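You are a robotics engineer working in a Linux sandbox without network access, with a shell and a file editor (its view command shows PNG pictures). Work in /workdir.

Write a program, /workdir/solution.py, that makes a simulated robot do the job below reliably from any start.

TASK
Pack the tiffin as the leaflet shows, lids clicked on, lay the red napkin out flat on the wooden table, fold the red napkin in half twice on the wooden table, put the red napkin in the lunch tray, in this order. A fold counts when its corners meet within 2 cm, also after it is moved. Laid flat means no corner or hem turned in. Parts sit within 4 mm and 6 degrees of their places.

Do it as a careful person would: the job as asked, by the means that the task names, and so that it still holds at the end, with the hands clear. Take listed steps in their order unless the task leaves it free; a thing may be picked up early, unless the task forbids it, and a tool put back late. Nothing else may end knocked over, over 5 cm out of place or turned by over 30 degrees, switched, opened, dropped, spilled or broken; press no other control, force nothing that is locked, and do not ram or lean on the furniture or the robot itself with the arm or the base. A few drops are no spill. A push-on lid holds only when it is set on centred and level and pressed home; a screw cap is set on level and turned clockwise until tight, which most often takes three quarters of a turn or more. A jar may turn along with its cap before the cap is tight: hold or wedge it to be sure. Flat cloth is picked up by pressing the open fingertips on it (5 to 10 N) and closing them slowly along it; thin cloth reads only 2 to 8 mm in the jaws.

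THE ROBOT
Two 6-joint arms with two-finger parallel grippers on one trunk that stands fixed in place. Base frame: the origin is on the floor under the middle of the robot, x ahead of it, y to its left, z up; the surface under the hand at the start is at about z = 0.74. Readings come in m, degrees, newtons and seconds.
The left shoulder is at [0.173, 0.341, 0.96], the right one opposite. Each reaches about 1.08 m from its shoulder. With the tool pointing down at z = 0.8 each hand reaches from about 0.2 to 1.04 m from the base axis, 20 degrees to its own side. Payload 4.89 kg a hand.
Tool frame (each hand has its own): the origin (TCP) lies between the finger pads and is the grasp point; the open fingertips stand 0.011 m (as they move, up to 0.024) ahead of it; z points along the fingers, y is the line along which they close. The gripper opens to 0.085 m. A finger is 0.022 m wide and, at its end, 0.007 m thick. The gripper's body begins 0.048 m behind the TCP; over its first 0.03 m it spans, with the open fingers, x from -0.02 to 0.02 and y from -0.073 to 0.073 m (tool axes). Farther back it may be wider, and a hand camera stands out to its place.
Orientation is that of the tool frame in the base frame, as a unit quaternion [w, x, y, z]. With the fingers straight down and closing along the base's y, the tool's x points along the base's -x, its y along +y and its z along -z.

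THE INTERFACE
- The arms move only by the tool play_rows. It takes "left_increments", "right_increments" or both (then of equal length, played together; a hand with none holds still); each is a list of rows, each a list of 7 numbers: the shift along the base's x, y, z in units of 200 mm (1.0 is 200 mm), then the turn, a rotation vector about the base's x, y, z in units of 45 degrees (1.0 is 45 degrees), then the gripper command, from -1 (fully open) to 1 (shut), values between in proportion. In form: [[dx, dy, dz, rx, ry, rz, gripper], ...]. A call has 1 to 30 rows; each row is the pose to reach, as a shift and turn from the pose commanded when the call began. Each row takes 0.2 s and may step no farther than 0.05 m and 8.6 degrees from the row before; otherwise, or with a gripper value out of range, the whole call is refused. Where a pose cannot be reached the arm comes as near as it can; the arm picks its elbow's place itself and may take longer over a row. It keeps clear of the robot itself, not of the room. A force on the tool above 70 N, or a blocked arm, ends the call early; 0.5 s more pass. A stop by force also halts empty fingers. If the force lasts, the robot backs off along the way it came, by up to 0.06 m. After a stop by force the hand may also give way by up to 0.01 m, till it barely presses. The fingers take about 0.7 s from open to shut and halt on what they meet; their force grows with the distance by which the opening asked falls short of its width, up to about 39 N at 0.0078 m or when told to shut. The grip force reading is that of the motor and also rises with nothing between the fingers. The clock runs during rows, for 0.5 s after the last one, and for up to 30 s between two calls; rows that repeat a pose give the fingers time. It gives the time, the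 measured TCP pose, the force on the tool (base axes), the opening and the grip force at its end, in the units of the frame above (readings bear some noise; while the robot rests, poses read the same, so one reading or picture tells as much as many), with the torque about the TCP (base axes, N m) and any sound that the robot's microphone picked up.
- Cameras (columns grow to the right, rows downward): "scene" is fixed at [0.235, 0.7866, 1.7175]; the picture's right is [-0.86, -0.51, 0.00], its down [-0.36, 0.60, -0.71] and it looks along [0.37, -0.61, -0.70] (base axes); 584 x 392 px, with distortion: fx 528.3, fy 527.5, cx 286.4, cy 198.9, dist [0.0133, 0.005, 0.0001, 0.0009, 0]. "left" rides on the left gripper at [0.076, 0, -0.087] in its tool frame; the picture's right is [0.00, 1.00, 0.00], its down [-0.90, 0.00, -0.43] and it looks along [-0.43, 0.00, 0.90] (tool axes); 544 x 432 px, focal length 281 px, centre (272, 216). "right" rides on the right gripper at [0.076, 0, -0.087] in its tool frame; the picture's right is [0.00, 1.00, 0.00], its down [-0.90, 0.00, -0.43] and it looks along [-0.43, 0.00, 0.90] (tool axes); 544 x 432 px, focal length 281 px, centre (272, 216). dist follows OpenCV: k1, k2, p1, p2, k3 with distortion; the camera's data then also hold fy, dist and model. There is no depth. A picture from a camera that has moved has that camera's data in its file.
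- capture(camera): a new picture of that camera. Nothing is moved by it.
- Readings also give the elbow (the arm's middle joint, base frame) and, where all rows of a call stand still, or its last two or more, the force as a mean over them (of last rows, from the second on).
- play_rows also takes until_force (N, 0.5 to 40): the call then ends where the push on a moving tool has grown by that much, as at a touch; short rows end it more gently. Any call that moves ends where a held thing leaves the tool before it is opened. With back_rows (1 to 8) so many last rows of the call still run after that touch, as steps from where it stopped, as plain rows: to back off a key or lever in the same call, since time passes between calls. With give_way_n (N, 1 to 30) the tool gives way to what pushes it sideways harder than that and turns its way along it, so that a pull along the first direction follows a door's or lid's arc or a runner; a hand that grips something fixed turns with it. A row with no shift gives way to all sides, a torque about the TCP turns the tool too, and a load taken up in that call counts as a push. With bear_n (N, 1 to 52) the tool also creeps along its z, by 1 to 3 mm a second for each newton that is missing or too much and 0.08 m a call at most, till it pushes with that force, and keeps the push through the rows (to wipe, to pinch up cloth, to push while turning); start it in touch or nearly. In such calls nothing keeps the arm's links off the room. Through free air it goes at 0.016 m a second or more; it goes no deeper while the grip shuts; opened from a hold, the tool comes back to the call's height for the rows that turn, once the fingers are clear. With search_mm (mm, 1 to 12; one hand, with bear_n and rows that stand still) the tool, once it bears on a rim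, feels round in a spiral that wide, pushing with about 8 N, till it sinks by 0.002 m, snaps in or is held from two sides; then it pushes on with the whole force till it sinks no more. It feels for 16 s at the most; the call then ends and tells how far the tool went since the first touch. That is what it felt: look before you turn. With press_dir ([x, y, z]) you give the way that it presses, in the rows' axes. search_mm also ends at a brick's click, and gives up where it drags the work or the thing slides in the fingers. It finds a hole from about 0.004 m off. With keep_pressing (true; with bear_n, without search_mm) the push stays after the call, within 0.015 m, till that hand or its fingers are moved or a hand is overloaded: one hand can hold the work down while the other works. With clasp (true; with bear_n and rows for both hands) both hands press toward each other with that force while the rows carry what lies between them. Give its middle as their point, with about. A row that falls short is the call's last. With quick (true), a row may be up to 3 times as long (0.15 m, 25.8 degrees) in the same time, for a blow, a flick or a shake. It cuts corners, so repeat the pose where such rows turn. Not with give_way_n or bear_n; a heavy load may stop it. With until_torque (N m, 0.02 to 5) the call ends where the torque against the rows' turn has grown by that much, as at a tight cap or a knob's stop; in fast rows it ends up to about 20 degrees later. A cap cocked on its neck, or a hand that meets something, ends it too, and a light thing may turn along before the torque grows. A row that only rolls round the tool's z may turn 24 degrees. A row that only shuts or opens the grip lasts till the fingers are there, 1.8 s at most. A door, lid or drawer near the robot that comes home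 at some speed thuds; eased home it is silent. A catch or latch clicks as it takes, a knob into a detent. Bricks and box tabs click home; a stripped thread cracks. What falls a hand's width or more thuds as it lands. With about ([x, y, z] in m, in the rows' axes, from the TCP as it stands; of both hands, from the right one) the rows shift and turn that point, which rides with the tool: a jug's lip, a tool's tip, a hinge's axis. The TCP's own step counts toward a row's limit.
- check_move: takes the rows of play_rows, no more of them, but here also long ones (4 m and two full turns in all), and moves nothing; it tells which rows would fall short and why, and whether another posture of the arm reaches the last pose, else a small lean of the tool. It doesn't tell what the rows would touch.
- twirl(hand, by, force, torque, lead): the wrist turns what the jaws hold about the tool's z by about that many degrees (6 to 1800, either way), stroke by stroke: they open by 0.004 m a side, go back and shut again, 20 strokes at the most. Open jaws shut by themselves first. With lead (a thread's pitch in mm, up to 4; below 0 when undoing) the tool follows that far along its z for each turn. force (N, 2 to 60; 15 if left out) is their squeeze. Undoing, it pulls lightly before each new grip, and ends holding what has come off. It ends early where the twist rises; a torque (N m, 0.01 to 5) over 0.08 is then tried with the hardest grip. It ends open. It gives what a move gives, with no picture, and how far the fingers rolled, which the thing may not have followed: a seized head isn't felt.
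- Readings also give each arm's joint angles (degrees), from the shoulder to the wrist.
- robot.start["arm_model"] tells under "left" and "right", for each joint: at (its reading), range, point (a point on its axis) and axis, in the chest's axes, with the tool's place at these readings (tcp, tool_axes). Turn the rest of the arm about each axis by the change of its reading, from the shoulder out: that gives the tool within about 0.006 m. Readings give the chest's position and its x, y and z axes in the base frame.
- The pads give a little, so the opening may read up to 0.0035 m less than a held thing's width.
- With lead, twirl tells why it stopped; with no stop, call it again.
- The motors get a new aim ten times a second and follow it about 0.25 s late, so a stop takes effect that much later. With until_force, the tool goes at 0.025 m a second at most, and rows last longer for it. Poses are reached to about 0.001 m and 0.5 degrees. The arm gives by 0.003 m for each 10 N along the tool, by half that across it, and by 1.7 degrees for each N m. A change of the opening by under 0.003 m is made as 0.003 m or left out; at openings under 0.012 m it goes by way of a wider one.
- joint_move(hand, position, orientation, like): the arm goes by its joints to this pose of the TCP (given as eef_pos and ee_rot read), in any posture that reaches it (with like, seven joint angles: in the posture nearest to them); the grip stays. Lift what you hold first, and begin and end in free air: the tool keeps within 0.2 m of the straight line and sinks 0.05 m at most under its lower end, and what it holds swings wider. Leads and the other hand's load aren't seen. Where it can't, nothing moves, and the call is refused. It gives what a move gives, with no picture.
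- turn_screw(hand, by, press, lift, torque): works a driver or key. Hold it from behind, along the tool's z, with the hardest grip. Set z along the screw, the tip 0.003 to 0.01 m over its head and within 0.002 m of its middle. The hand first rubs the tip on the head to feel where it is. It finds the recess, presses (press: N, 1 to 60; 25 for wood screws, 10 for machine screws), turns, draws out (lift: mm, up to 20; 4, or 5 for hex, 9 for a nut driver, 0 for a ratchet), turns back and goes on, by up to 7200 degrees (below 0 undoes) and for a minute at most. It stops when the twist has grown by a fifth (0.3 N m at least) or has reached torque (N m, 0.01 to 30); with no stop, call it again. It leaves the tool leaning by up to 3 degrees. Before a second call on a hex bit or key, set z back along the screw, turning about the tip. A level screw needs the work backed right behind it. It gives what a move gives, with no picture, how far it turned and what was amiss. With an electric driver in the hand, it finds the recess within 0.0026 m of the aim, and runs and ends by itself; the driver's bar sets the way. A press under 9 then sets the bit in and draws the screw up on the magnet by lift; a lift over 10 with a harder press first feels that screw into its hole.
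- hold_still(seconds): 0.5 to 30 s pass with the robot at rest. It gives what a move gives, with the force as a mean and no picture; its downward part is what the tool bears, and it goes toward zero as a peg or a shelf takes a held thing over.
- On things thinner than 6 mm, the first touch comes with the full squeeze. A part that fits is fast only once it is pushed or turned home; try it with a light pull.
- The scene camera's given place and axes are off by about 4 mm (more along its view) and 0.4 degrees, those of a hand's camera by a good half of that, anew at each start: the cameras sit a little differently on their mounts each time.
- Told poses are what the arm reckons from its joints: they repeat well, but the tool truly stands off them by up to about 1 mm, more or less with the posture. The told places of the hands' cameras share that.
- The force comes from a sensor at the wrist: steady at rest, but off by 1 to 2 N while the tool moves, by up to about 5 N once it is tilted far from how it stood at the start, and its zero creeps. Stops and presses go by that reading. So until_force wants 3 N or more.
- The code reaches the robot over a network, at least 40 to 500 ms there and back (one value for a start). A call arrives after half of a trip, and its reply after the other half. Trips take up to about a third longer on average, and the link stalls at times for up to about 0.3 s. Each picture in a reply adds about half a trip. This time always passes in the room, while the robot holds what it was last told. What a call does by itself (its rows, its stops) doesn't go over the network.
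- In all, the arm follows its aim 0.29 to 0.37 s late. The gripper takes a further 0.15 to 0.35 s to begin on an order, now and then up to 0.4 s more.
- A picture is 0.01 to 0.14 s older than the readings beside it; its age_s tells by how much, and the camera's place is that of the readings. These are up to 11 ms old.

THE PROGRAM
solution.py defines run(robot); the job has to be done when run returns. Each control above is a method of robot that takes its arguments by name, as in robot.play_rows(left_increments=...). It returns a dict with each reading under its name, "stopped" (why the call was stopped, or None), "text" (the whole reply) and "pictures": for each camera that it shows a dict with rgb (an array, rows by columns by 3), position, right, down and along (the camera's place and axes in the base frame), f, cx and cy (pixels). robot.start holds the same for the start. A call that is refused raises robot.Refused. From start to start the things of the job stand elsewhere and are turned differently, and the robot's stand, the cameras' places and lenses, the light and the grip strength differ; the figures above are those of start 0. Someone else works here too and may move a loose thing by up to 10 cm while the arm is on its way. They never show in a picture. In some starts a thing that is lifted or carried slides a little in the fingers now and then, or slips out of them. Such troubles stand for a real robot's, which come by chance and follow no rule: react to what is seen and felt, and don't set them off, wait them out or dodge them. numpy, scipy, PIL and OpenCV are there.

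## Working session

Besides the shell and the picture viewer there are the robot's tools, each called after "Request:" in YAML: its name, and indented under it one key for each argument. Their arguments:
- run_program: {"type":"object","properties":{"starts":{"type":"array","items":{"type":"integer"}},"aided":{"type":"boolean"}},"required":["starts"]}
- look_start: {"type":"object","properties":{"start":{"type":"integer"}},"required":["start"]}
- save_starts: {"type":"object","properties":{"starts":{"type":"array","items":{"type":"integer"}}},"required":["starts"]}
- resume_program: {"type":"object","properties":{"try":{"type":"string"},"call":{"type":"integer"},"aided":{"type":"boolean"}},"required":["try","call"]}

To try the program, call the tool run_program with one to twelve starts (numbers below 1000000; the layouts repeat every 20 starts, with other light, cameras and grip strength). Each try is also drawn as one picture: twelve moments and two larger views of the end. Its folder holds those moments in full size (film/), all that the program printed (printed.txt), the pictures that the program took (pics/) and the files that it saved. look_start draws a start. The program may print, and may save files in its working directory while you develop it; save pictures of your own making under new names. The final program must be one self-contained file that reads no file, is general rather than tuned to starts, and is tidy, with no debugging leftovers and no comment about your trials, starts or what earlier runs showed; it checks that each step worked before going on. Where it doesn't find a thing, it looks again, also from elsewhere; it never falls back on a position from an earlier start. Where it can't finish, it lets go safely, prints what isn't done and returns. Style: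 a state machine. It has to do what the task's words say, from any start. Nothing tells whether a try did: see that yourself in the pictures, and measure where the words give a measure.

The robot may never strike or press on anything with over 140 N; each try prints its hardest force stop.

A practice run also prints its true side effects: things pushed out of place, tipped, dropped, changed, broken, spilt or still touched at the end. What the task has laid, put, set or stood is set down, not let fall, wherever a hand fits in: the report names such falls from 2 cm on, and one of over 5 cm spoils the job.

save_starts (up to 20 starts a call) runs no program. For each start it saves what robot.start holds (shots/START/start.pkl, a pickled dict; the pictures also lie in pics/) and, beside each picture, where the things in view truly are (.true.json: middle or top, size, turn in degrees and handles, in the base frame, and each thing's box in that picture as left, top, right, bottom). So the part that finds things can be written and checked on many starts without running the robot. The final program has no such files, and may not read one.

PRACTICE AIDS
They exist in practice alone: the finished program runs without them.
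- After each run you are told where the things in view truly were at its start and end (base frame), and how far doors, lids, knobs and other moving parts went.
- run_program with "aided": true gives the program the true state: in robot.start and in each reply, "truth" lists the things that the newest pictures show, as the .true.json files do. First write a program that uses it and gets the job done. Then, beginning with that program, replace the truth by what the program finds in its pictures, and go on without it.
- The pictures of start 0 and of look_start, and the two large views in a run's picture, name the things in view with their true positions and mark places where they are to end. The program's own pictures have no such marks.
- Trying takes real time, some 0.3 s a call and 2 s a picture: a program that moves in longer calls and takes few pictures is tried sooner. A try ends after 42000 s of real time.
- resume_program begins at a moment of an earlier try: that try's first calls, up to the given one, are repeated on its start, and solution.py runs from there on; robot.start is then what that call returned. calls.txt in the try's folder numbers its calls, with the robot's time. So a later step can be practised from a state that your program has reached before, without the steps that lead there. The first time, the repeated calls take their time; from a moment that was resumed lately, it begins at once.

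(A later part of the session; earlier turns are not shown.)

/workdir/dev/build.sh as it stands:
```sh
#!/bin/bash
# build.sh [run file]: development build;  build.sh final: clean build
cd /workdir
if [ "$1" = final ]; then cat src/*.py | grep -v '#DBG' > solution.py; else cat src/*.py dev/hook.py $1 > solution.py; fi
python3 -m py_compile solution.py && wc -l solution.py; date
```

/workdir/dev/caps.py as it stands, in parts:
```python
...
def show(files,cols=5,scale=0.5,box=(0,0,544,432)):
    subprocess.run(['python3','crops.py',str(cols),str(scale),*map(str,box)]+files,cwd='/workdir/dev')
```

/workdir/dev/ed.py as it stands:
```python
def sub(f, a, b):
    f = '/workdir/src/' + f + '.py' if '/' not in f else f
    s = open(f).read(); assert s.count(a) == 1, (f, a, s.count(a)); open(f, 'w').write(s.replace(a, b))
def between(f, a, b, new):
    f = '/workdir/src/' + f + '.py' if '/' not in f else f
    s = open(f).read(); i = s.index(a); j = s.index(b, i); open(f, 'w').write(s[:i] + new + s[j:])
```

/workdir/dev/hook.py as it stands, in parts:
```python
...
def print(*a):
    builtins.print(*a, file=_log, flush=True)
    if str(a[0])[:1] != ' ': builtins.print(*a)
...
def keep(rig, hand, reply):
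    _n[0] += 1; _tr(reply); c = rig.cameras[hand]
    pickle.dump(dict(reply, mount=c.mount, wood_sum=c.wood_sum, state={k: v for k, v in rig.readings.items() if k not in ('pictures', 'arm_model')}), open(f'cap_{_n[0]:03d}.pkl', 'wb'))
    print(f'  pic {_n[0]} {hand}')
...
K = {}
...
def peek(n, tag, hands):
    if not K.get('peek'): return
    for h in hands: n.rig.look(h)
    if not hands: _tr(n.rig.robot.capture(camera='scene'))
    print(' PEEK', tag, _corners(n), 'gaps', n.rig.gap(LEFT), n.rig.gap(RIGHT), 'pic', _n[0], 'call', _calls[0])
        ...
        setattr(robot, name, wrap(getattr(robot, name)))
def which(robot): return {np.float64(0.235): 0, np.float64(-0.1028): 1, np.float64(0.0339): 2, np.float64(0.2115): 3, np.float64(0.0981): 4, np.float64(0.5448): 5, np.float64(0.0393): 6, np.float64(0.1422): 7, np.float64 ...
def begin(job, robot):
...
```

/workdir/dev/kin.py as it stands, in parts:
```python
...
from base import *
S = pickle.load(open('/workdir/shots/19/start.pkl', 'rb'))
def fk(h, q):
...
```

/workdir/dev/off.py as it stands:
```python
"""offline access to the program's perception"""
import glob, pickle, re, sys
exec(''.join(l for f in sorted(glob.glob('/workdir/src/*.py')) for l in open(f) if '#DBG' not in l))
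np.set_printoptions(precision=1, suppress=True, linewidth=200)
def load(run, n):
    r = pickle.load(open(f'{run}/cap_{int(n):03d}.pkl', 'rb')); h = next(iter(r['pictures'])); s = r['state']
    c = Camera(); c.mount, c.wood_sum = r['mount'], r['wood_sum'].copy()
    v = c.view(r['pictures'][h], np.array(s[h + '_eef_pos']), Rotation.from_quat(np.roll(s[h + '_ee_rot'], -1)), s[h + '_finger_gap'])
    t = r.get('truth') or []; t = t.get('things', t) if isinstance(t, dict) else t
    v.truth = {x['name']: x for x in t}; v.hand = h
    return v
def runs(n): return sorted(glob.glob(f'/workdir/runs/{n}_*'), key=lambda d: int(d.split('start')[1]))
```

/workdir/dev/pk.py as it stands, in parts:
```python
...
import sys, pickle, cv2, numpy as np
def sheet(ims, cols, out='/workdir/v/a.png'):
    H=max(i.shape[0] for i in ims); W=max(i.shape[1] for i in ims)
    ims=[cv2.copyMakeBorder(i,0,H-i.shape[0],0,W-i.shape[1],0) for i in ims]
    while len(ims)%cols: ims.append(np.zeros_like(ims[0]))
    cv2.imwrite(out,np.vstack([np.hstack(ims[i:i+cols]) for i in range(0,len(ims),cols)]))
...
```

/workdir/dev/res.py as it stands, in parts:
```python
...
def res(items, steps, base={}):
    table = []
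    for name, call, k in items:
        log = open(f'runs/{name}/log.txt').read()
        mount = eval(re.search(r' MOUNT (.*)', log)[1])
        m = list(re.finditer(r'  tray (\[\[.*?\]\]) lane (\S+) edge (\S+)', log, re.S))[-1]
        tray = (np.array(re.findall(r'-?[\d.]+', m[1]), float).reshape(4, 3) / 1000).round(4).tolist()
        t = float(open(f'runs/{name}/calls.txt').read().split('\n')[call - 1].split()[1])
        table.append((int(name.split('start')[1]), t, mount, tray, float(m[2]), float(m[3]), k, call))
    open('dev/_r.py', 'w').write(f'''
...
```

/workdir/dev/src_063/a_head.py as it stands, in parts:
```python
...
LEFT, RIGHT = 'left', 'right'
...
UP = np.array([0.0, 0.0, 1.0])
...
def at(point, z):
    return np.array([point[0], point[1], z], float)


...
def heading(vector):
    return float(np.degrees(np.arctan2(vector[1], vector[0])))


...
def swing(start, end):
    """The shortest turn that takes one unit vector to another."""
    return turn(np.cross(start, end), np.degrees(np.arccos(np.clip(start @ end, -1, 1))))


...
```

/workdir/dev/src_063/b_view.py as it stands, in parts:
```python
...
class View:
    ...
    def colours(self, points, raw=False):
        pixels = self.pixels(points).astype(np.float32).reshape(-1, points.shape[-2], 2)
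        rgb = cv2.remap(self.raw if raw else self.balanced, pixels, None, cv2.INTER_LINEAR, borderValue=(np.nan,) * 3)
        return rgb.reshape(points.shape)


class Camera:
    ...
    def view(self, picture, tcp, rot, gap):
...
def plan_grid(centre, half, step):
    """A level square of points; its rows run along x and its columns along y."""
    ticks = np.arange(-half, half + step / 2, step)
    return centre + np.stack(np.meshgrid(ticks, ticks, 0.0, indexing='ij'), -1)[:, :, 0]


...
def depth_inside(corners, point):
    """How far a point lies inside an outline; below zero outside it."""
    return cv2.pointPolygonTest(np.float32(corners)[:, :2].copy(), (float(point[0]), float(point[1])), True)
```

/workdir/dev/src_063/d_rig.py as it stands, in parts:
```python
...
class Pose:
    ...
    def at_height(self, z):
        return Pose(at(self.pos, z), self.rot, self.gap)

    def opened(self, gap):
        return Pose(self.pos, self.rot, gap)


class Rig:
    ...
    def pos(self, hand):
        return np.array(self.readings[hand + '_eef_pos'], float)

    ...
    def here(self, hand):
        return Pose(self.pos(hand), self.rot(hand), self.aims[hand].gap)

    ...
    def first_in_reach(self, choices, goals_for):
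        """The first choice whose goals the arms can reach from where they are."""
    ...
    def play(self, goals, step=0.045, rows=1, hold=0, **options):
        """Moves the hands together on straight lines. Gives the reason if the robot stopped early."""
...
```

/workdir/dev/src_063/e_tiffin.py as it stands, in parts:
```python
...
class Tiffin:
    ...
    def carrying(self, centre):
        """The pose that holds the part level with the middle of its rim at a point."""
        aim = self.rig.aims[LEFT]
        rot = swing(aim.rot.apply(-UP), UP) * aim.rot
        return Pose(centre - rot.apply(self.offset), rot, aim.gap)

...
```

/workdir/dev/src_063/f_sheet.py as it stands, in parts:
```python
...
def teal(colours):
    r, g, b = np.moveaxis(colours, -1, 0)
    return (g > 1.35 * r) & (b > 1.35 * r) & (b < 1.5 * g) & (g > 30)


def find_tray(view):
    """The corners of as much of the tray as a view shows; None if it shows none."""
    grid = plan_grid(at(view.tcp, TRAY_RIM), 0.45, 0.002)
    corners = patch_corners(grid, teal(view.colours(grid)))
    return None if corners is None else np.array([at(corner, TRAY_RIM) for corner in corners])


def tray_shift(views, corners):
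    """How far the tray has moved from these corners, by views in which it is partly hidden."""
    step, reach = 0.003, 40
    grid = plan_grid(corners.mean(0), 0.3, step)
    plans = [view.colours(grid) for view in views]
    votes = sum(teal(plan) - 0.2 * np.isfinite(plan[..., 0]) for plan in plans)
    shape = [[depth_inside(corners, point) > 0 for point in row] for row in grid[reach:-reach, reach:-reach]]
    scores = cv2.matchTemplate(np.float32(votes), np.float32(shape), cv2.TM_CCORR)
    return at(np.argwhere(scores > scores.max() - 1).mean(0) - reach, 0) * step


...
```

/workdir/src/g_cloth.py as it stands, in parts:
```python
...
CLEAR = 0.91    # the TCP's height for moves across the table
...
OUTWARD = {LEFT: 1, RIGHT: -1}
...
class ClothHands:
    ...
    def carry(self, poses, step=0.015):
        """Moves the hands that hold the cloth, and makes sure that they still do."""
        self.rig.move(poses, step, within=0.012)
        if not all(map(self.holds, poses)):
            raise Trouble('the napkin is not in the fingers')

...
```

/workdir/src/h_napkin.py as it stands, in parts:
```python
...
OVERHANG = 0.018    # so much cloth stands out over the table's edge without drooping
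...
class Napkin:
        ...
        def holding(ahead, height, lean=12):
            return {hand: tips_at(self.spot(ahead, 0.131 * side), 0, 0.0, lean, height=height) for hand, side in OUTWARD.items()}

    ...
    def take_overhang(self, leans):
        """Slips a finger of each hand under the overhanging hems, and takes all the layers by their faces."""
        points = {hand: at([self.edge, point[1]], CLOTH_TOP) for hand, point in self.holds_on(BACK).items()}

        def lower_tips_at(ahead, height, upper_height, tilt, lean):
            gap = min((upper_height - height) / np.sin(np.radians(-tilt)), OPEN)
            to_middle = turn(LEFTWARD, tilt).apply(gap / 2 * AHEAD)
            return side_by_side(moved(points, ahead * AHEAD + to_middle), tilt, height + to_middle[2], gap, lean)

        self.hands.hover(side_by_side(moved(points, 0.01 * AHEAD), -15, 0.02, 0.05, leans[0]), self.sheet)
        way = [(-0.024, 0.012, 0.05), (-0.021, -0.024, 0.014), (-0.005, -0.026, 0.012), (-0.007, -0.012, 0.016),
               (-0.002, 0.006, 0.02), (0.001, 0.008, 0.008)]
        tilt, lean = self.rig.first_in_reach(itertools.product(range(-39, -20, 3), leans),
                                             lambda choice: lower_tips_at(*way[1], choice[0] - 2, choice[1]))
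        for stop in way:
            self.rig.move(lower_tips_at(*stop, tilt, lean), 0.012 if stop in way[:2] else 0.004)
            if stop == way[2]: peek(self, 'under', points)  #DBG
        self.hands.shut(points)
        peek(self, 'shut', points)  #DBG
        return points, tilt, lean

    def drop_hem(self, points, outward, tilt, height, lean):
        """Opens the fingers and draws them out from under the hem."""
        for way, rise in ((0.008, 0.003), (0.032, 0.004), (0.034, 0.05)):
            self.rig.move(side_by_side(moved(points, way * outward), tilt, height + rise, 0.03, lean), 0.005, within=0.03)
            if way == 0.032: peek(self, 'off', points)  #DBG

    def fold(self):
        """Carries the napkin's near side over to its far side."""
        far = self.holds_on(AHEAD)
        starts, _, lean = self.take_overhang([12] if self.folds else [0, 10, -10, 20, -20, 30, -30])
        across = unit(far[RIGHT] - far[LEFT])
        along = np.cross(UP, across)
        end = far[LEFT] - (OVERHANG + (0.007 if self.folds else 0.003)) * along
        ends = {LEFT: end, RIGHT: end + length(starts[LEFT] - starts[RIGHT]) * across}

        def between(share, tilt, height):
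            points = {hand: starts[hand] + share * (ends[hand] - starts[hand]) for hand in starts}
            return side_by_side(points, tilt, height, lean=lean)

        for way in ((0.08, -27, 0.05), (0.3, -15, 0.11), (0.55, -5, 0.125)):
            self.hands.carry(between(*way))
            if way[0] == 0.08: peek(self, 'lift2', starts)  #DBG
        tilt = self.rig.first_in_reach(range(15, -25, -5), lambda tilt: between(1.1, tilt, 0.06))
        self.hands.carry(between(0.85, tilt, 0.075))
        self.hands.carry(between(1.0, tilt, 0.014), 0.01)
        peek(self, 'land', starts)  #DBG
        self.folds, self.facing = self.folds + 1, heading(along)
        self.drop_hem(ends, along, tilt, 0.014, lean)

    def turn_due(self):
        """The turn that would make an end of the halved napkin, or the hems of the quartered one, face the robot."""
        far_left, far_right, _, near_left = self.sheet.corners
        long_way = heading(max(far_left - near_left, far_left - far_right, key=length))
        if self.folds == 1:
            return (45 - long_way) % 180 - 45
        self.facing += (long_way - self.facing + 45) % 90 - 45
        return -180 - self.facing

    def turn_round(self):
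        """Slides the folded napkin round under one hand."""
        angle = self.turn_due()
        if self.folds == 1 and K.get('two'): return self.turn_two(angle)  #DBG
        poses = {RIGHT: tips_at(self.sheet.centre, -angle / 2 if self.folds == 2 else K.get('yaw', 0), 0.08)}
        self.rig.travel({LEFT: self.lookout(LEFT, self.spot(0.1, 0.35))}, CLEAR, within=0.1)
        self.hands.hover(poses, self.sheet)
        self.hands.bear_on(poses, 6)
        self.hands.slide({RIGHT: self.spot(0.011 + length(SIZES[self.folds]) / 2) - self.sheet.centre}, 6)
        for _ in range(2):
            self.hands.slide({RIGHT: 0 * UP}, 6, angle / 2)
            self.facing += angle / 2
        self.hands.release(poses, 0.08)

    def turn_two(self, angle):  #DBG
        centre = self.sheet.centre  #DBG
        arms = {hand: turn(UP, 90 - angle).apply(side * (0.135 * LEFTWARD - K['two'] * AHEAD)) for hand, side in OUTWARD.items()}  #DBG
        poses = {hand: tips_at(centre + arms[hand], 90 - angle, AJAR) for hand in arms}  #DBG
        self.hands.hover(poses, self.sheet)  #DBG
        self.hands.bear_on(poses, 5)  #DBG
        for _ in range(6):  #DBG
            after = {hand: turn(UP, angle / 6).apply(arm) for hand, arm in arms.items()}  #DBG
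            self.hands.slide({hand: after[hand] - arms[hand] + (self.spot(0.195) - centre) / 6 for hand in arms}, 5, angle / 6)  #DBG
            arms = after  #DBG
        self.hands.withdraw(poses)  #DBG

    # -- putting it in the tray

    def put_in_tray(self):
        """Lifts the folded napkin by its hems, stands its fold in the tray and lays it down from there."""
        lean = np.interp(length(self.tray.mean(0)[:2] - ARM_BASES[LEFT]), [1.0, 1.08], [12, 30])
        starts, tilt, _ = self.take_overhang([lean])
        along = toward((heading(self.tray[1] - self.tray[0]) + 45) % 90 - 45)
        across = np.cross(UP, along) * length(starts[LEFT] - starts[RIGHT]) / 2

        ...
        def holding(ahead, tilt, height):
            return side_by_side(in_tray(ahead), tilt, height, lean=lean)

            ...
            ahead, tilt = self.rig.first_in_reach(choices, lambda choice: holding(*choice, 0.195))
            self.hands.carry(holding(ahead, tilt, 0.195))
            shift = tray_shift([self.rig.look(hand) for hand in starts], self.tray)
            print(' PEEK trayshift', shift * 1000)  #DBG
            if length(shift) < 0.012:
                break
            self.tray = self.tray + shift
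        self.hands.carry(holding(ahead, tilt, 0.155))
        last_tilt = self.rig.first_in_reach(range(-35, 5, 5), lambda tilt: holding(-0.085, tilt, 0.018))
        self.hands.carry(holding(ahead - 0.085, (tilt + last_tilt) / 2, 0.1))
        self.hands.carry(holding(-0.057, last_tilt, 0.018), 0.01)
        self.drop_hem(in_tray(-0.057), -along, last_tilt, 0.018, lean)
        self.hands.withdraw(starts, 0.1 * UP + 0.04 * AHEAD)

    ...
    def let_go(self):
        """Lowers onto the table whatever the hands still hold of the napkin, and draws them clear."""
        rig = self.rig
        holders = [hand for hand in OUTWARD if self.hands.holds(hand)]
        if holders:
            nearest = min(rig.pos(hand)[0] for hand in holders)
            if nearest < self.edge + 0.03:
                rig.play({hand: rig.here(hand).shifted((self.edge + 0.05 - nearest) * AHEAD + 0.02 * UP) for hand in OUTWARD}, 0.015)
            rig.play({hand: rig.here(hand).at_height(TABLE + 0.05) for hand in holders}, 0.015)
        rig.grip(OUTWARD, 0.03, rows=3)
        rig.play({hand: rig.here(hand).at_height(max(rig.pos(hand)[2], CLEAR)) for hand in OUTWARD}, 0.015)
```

Request:
save_starts:
  starts: [50,70,90,110,130,150,41,44,45,49,61,64,65,69]

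```text
shots/50: start.pkl, pics/000_scene.true.json, pics/000_right.true.json, pics/000_left.true.json
shots/70: start.pkl, pics/000_scene.true.json, pics/000_right.true.json, pics/000_left.true.json
shots/90: start.pkl, pics/000_scene.true.json, pics/000_right.true.json, pics/000_left.true.json
shots/110: start.pkl, pics/000_scene.true.json, pics/000_right.true.json, pics/000_left.true.json
shots/130: start.pkl, pics/000_scene.true.json, pics/000_right.true.json, pics/000_left.true.json
shots/150: start.pkl, pics/000_scene.true.json, pics/000_right.true.json, pics/000_left.true.json
shots/41: start.pkl, pics/000_scene.true.json, pics/000_right.true.json, pics/000_left.true.json
shots/44: start.pkl, pics/000_scene.true.json, pics/000_right.true.json, pics/000_left.true.json
shots/45: start.pkl, pics/000_scene.true.json, pics/000_right.true.json, pics/000_left.true.json
shots/49: start.pkl, pics/000_scene.true.json, pics/000_right.true.json, pics/000_left.true.json
shots/61: start.pkl, pics/000_scene.true.json, pics/000_right.true.json, pics/000_left.true.json
shots/64: start.pkl, pics/000_scene.true.json, pics/000_right.true.json, pics/000_left.true.json
shots/65: start.pkl, pics/000_scene.true.json, pics/000_right.true.json, pics/000_left.true.json
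shots/69: start.pkl, pics/000_scene.true.json, pics/000_right.true.json, pics/000_left.true.json
```

```bash
cd /workdir; python3 - <<'E'
import pickle,glob,re
m={}
for d in glob.glob('shots/*'):
    s=pickle.load(open(d+'/start.pkl','rb')); m[round(float(s['pictures']['scene']['position'][0]),4)]=int(d.split('/')[1])
print(len(m), len(glob.glob('shots/*')))
h=open('dev/hook.py').read()
h=re.sub(r"def which\(robot\): return .*", f"def which(robot): return {m}.get(round(float(robot.start['pictures']['scene']['position'][0]), 4))", h)
open('dev/hook.py','w').write(h)
E
sed -n '/PUT_IN_TRAY/,/While putting/p' runs/065_start9/log.txt | grep -E 'choice|t=' | tail -22 | cut -c1-130;  sed -n '/PEEK off/,$p' runs/063_start9/log.txt | grep -E 't=' | tail -10 | cut -c1-130; python3 - <<'E'
import pickle,glob
for r in ('063','065'):
    for f in sorted(glob.glob(f'/workdir/runs/{r}_start9/cap_*.pkl'))[-3:-1]:
        s=pickle.load(open(f,'rb'))['state']; print(r,[s[k] for k in s if 'joint' in k or 'elbow' in k])
E
```

```text
54 54
      t=377.9 l p=[0.4668, 0.1104, 0.9565] e=[ 0.6 -0.3 -0. ] F=[1.7, -0.6, -0.5] g=0.0033/24.8    
      t=377.9 r p=[0.466, -0.0286, 0.9562] e=[ 0.1 -0.3 -0. ] F=[1.1, -2.0, 1.4] g=0.0033/25.2    
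 PEEK choice (0.08, -25)
      t=383.3 l p=[0.6114, -0.2006, 0.9594] e=[ 0.3 -0.2 -0.2] F=[1.4, 0.6, -0.1] g=0.0033/24.5    
      t=383.3 r p=[0.6108, -0.3399, 0.9592] e=[-0.1 -0.5 -0.1] F=[1.0, -1.0, 0.2] g=0.0033/24.6    
      t=384.9 l p=[0.6113, -0.2005, 0.9192] e=[ 0.2 -0.1 -0.4] F=[1.7, 1.3, -0.3] g=0.0033/24.6    
      t=384.9 r p=[0.611, -0.3396, 0.9192] e=[ 0.1 -0.2 -0.1] F=[1.1, -0.9, 1.3] g=0.0033/24.9    
 PEEK choice -35
      t=387.1 l p=[0.524, -0.2006, 0.8631] e=[-0.3 -0.2 -0.5] F=[1.6, 0.8, -0.9] g=0.0033/24.2    
      t=387.1 r p=[0.5234, -0.3401, 0.8633] e=[-0.6 -0.7 -0. ] F=[0.6, -1.1, 1.3] g=0.0033/24.5    
      t=389.9 l p=[0.4703, -0.2007, 0.7804] e=[-0.2 -0.3 -0.1] F=[1.8, 1.0, 0.2] g=0.0033/24.3    
      t=389.9 r p=[0.4701, -0.34, 0.7803] e=[-0.2 -0.6  0.1] F=[1.7, -1.6, 1.4] g=0.0033/24.7    
      t=391.0 l p=[0.4627, -0.2007, 0.7828] e=[-0.2 -0.2 -0.2] F=[2.2, 0.5, -1.2] g=0.03/0.0    
      t=391.0 r p=[0.4621, -0.34, 0.783] e=[-0.5 -0.6  0.3] F=[2.0, -1.8, 0.9] g=0.03/0.1    
      t=392.8 l p=[0.4392, -0.2004, 0.7836] e=[ 0.3  0.1 -0.4] F=[1.9, 0.9, -0.9] g=0.03/0.1    REACH
      t=392.8 r p=[0.4436, -0.3402, 0.783] e=[ 5.  -0.8 -0.7] F=[1.7, -1.6, 1.3] g=0.03/0.0    REACH
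      t=393.9 l p=[0.4393, -0.2007, 0.7884] e=[  2.4  -0.2 -41.6] F=[0.9, 0.3, -1.4] g=0.03/0.0    REACH
      t=393.9 r p=[0.4438, -0.3402, 0.7846] e=[  7.2  -0.8 -45.1] F=[1.4, -1.9, 0.9] g=0.03/0.1    REACH
      t=394.9 l p=[0.4385, -0.2001, 0.7927] e=[  1.6   0.4 -37.3] F=[1.8, 0.2, -0.4] g=0.03/0.1    REACH
      t=394.9 r p=[0.4438, -0.3402, 0.7846] e=[  7.2  -0.8 -45.1] F=[1.6, -1.8, 0.7] g=0.03/0.1    REACH
      t=395.8 l p=[0.4387, -0.2004, 0.7964] e=[  1.8   0.1 -33.6] F=[1.8, 0.8, -1.5] g=0.03/0.0    REACH
      t=395.8 r p=[0.4438, -0.3402, 0.7846] e=[  7.2  -0.8 -45.1] F=[1.4, -1.8, 0.7] g=0.03/0.0    REACH
      t=544.0 l p=[0.4417, -0.2022, 0.7863] e=[ 0.  -0.5  0.5] F=[2.0, 0.7, -0.4] g=0.0297/0.0    
      t=544.0 r p=[0.4418, -0.3392, 0.7846] e=[ 0.3 -0.5 -0.9] F=[1.3, -1.3, 0.3] g=0.0297/0.0    
      t=545.7 l p=[0.4182, -0.2018, 0.7875] e=[ 0.5 -0.1  0.7] F=[2.4, 0.7, 0.4] g=0.0297/0.2    
      t=545.7 r p=[0.4178, -0.3381, 0.7865] e=[ 0.3  0.6 -0. ] F=[3.0, -1.0, 1.8] g=0.0297/0.0    
      t=548.7 l p=[0.4159, -0.2018, 0.8328] e=[ 0.2 -0.1  0. ] F=[1.3, 0.7, -0.7] g=0.0297/0.0    
      t=548.7 r p=[0.4151, -0.3385, 0.8322] e=[-0.4  0.2 -0.3] F=[0.6, -1.4, 0.1] g=0.0297/0.0    
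      t=551.0 l p=[0.4552, -0.2022, 0.9329] e=[-0.5 -0.5  0.1] F=[1.6, 0.1, -0.2] g=0.0297/0.0    
      t=551.0 r p=[0.4549, -0.3387, 0.9324] e=[-0.6 -0.  -0.1] F=[0.8, -0.8, 0.2] g=0.0297/0.0    
      t=554.2 l p=[0.451, 0.2399, 1.0105] e=[-0.  -0.9  0.5] F=[0.9, 0.2, -0.9] g=0.0851/0.1    
      t=557.1 r p=[0.5147, -0.2733, 1.0099] e=[ 0.2 -0.1 -0.1] F=[0.6, -0.3, -0.1] g=0.0851/0.1    
063 [[52.0, 41.6, 0.0, 99.6, 163.2, 97.8, -41.7], [0.228, 0.1929, 1.2782], [-8.6, 16.4, 0.0, 157.2, 194.0, 90.0, -98.1], [0.1789, -0.4311, 1.3681], [130.0, -210.0], [270.0, -70.0]]
063 [[52.0, 41.6, 0.0, 99.6, 163.2, 97.8, -41.7], [0.228, 0.1929, 1.2782], [-8.6, 16.4, 0.0, 157.2, 194.0, 90.0, -98.1], [0.1789, -0.4311, 1.3681], [130.0, -210.0], [270.0, -70.0]]
065 [[41.1, 39.2, 0.0, 75.0, 140.9, 96.9, -52.9], [0.258, 0.238, 1.2899], [-5.4, 5.8, 0.0, 123.2, 154.0, 90.5, -95.0], [0.1039, -0.417, 1.383], [120.0, -220.0], [270.0, -80.0]]
065 [[54.4, 46.2, 0.0, 100.6, 178.3, 109.7, -44.8], [0.233, 0.1661, 1.2538], [-10.3, 36.4, 0.0, 159.7, 230.6, 86.8, -98.6], [0.309, -0.458, 1.3022], [130.0, -220.0], [270.0, -70.0]]
```

```bash
cd /workdir; cat > dev/t7.py <<'E'
from off import *
def wooden(colours):
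    r, g, b = np.moveaxis(colours, -1, 0)
    return (r > g) & (g > 0.68 * r) & (b < 0.87 * g)
def shift2(views, corners, show=None):
    step, reach = 0.003, 40
    grid = plan_grid(corners.mean(0), 0.3, step)
    plans = [view.colours(grid) for view in views]
    votes = sum(1.0 * teal(plan) - wooden(plan) for plan in plans)
    shape = [[depth_inside(corners, point) > 0 for point in row] for row in grid[reach:-reach, reach:-reach]]
    scores = cv2.matchTemplate(np.float32(votes), np.float32(shape), cv2.TM_CCORR)
    if show is not None:
        im = np.nan_to_num(np.where(np.isnan(plans[1]), plans[0], plans[1])).clip(0,255).astype(np.uint8)[::-1, ::-1, ::-1]
        show.append(np.vstack([im, np.repeat((128 + 60 * votes)[::-1, ::-1, None], 3, 2).astype(np.uint8)]))
    return at(min(np.argwhere(scores > scores.max() - 20) - reach, key=length), 0) * step
ims = []
for d in runs('063') + runs('065'):
    log = open(d + '/log.txt').read()
    m = re.search(r'pic (\d+) left\n  pic (\d+) right\n PEEK trayshift (.*)', log)
    if not m: continue
    t = np.array(re.findall(r'-?[\d.]+', re.search(r'tray \[\[(.*?)\]\]', log, re.S)[1]), float).reshape(4, 3) / 1000
    vs = [load(d, m[1]), load(d, m[2])]
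    errs = [((shift2(vs, t - at(s, 0)) - at(s, 0))[:2] * 1000).round().astype(int).tolist() for s in ((0.06, 0), (-0.06, 0), (0.1, 0), (-0.1, 0), (0.03, 0.07), (-0.03, -0.09))]
    print(d[14:], m[3], (shift2(vs, t, ims) * 1000)[:2], errs)
cv2.imwrite('/workdir/v/a.png', np.vstack([np.hstack(ims[:8]), np.hstack(ims[-8:])]))
E
cd dev; python3 t7.py
```

```text
063_start1 [3. 0. 0.] [3. 0.] [[3, 0], [6, -3], [5, 0], [4, 0], [3, -4], [3, 0]]
063_start9 [-27.   0.   0.] [0. 0.] [[0, 0], [3, 0], [-1, 0], [1, 0], [0, -1], [3, 0]]
063_start16 [6. 3. 0.] [6. 0.] [[6, 0], [6, 0], [5, 0], [7, 0], [6, -1], [6, 3]]
063_start24 [-16.5  -3.    0. ] [ 6. -3.] [[6, -3], [9, -6], [5, -3], [7, -3], [6, -7], [6, -3]]
063_start25 [0. 0. 0.] [0. 0.] [[0, 0], [3, 0], [2, 0], [4, 0], [0, -1], [3, 0]]
063_start28 [6. 3. 0.] [6. 0.] [[6, 0], [9, 0], [8, 0], [7, 0], [6, -4], [6, 3]]
063_start31 [3. 0. 0.] [3. 0.] [[3, 0], [6, 0], [2, 0], [7, -3], [6, -7], [6, 0]]
063_start32 [3. 0. 0.] [3. 0.] [[3, 0], [6, 0], [5, 0], [4, 0], [3, -4], [6, 0]]
063_start33 [0. 0. 0.] [3. 0.] [[3, 0], [3, 0], [2, 0], [4, 0], [3, -4], [3, 0]]
063_start39 [0. 0. 0.] [0. 0.] [[0, 0], [3, 0], [2, 0], [1, 0], [0, -1], [3, 0]]
065_start0 [3. 3. 0.] [6. 0.] [[6, 0], [6, 0], [5, 0], [7, 0], [6, -1], [6, 3]]
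065_start1 [6. 0. 0.] [ 3. -3.] [[3, -3], [6, 0], [5, 0], [4, 0], [3, -4], [6, 0]]
065_start2 [3. 0. 0.] [3. 0.] [[3, 0], [6, 0], [5, 0], [4, 0], [3, -4], [6, 0]]
065_start3 [-43.5   0.    0. ] [3. 0.] [[3, 0], [6, 0], [2, -3], [7, 0], [3, -4], [6, 0]]
065_start4 [-15.   3.   0.] [ 6. -3.] [[6, -3], [9, -3], [5, -6], [10, -3], [6, -7], [9, -3]]
065_start5 [0. 0. 0.] [0. 0.] [[0, 0], [0, 0], [-1, 0], [1, 0], [0, -1], [0, 0]]
065_start6 [3. 0. 0.] [3. 0.] [[3, 0], [3, 0], [2, 0], [4, 0], [3, -1], [3, 0]]
065_start9 [3. 0. 0.] [0. 0.] [[0, 0], [3, 0], [2, 0], [4, 0], [0, -1], [3, 0]]
065_start10 [-45.   3.   0.] [0. 0.] [[0, 0], [0, 0], [-1, 0], [1, 0], [0, -4], [0, 3]]
065_start11 [-42.   0.   0.] [6. 0.] [[6, 0], [6, 0], [5, 0], [7, 0], [6, -4], [6, 0]]
065_start12 [3. 0. 0.] [3. 0.] [[3, 0], [3, 0], [2, 0], [4, 0], [3, -4], [3, 0]]
```

View /workdir/v/a.png

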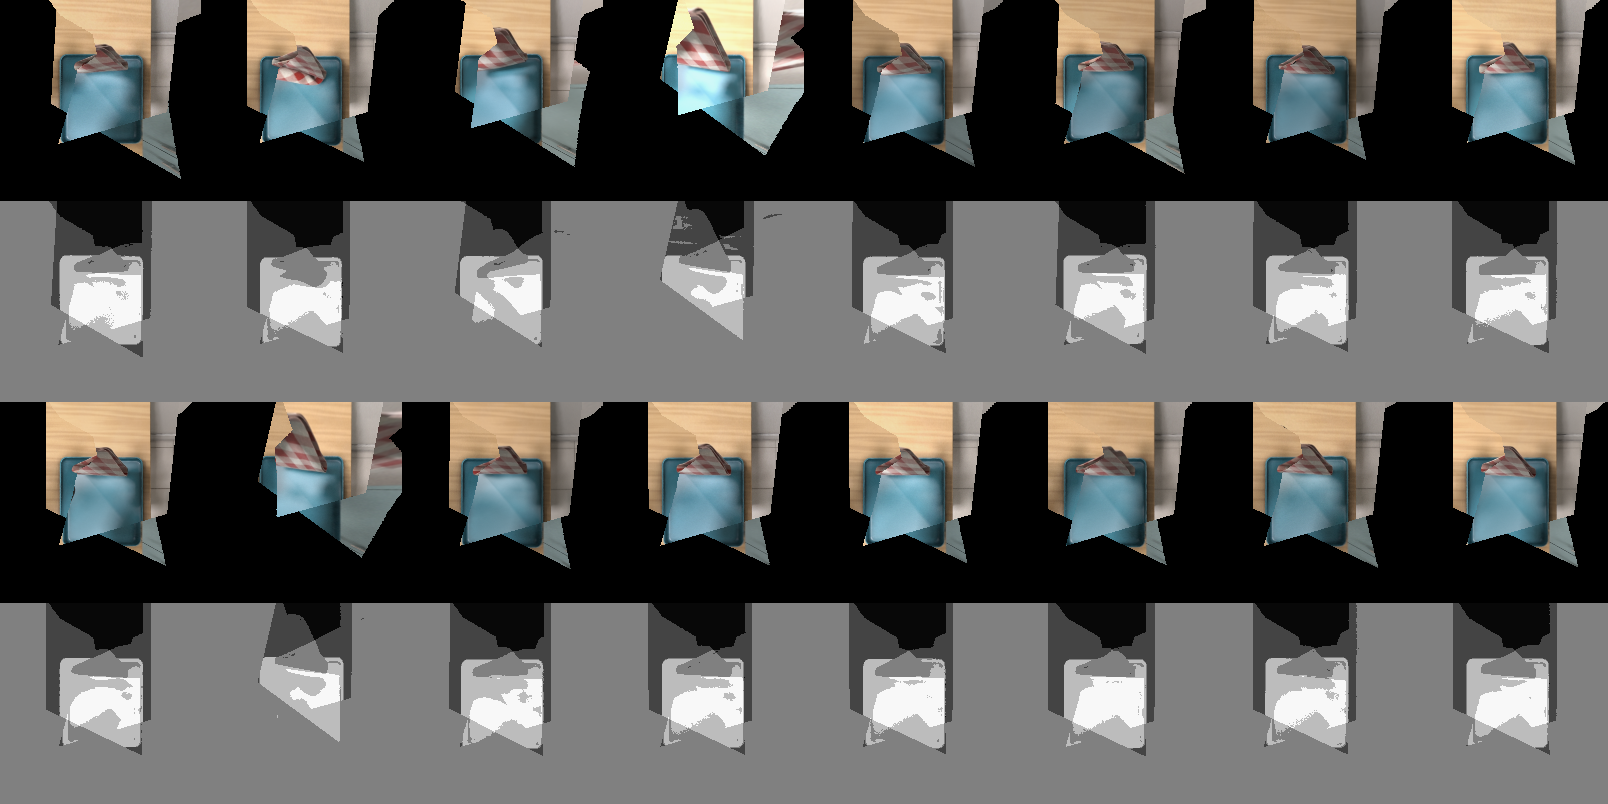

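```bash
cd /workdir/dev; python3 - <<'E'
from ed import *
sub('f_sheet', '''def find_tray(view):''', '''def wooden(colours):
    r, g, b = np.moveaxis(colours, -1, 0)
    return (r > g) & (g > 0.68 * r) & (b < 0.87 * g)


def find_tray(view):''')
sub('f_sheet', "votes = sum(teal(plan) - 0.2 * np.isfinite(plan[..., 0]) for plan in plans)", "votes = sum(1.0 * teal(plan) - wooden(plan) for plan in plans)")
sub('f_sheet', "at(np.argwhere(scores > scores.max() - 1).mean(0) - reach, 0) * step", "at(min(np.argwhere(scores > scores.max() - 20) - reach, key=length), 0) * step")
between('h_napkin', '    def turn_two', '    # -- putting it in the tray', '')
sub('h_napkin', '''        if self.folds == 1 and K.get('two'): return self.turn_two(angle)  #DBG
''', '')
sub('h_napkin', "-angle / 2 if self.folds == 2 else K.get('yaw', 0)", "-angle / 2 if self.folds == 2 else 90 - angle")
sub('h_napkin', "holding(-0.085, tilt, 0.018))", "holding(-0.1, tilt, 0.07))")
sub('h_napkin', '''        rig.play({hand: rig.here(hand).at_height(max(rig.pos(hand)[2], CLEAR)) for hand in OUTWARD}, 0.015)''',
'''        rig.play({hand: rig.here(hand).upright().at_height(max(rig.pos(hand)[2], CLEAR)) for hand in OUTWARD}, 0.015)''')
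sub('d_rig', '''    def opened(self, gap):''', '''    def upright(self):
        return Pose(self.pos, swing(self.rot.apply(-UP), UP) * self.rot, self.gap)

    def opened(self, gap):''')
sub('e_tiffin', '''        aim = self.rig.aims[LEFT]
        rot = swing(aim.rot.apply(-UP), UP) * aim.rot
        return Pose(centre - rot.apply(self.offset), rot, aim.gap)''', '''        aim = self.rig.aims[LEFT].upright()
        return Pose(centre - aim.rot.apply(self.offset), aim.rot, aim.gap)''')
# variants
sub('h_napkin', "(-0.002, 0.006, 0.02), (0.001, 0.008, 0.008)]", "(-0.002, 0.006, 0.02), *K.get('deep', []), (0.001 + K.get('d', 0), 0.008, 0.008)]")
sub('h_napkin', "(OVERHANG + (0.007 if self.folds else 0.003))", "(OVERHANG + K.get('d', 0) + (0.007 if self.folds else 0.003))")
between('h_napkin', "        for way in ((0.08, -27, 0.05)", "    def turn_due", '''        for way in K.get('up', ((0.08, -27, 0.05), (0.3, -15, 0.11), (0.55, -5, 0.125))):
            self.hands.carry(between(*way))
            peek(self, f'w{way[0]}', [])  #DBG
        tilt = self.rig.first_in_reach(range(15, -25, -5), lambda tilt: between(1.1, tilt, 0.06))
        self.hands.carry(between(0.85, tilt, K.get('h85', 0.075)))
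        peek(self, 'w0.85', [])  #DBG
        low = K.get('low', 0.014) if not self.folds else 0.014
        self.hands.carry(between(1.0, tilt, low), 0.01)
        peek(self, 'land', starts)  #DBG
        self.folds, self.facing = self.folds + 1, heading(along)
        self.drop_hem(ends, along, tilt, low, lean)

''')
E
cat > x.py <<'E'
def setup(i):
    global OVERHANG
    K.update(peek=1, napkin_only=1, limit=dict(SPREAD=1, SHAKE_OUT=2, DRAW_TO_EDGE=7, SQUARE_UP=3, FOLD=2, TURN_ROUND=3, PUT_IN_TRAY=1, INSPECT=20))
    hi = dict(up=((0.08, -27, 0.05), (0.3, -15, 0.125), (0.52, -5, 0.16)), h85=0.085)
    vhi = dict(up=((0.08, -27, 0.05), (0.3, -15, 0.135), (0.55, -5, 0.175)), h85=0.11)
    if i in (30, 3, 11, 5): K.update(hi)
    if i in (10, 7): K.update(vhi)
    if i in (50, 4, 3): K.update(low=0.007)
    if i in (70, 9, 11): K.update(deep=[(0.005, 0.007, 0.02)], d=0.005)
    if i in (90, 12, 5): OVERHANG = K['oh'] = 0.022
    print(' K', {k: v for k, v in K.items() if k not in ('limit', 'peek', 'napkin_only', 'up', 'deep')})
E
cd ..; dev/build.sh dev/x.py
```

```text
1755 solution.py
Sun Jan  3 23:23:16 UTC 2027
```

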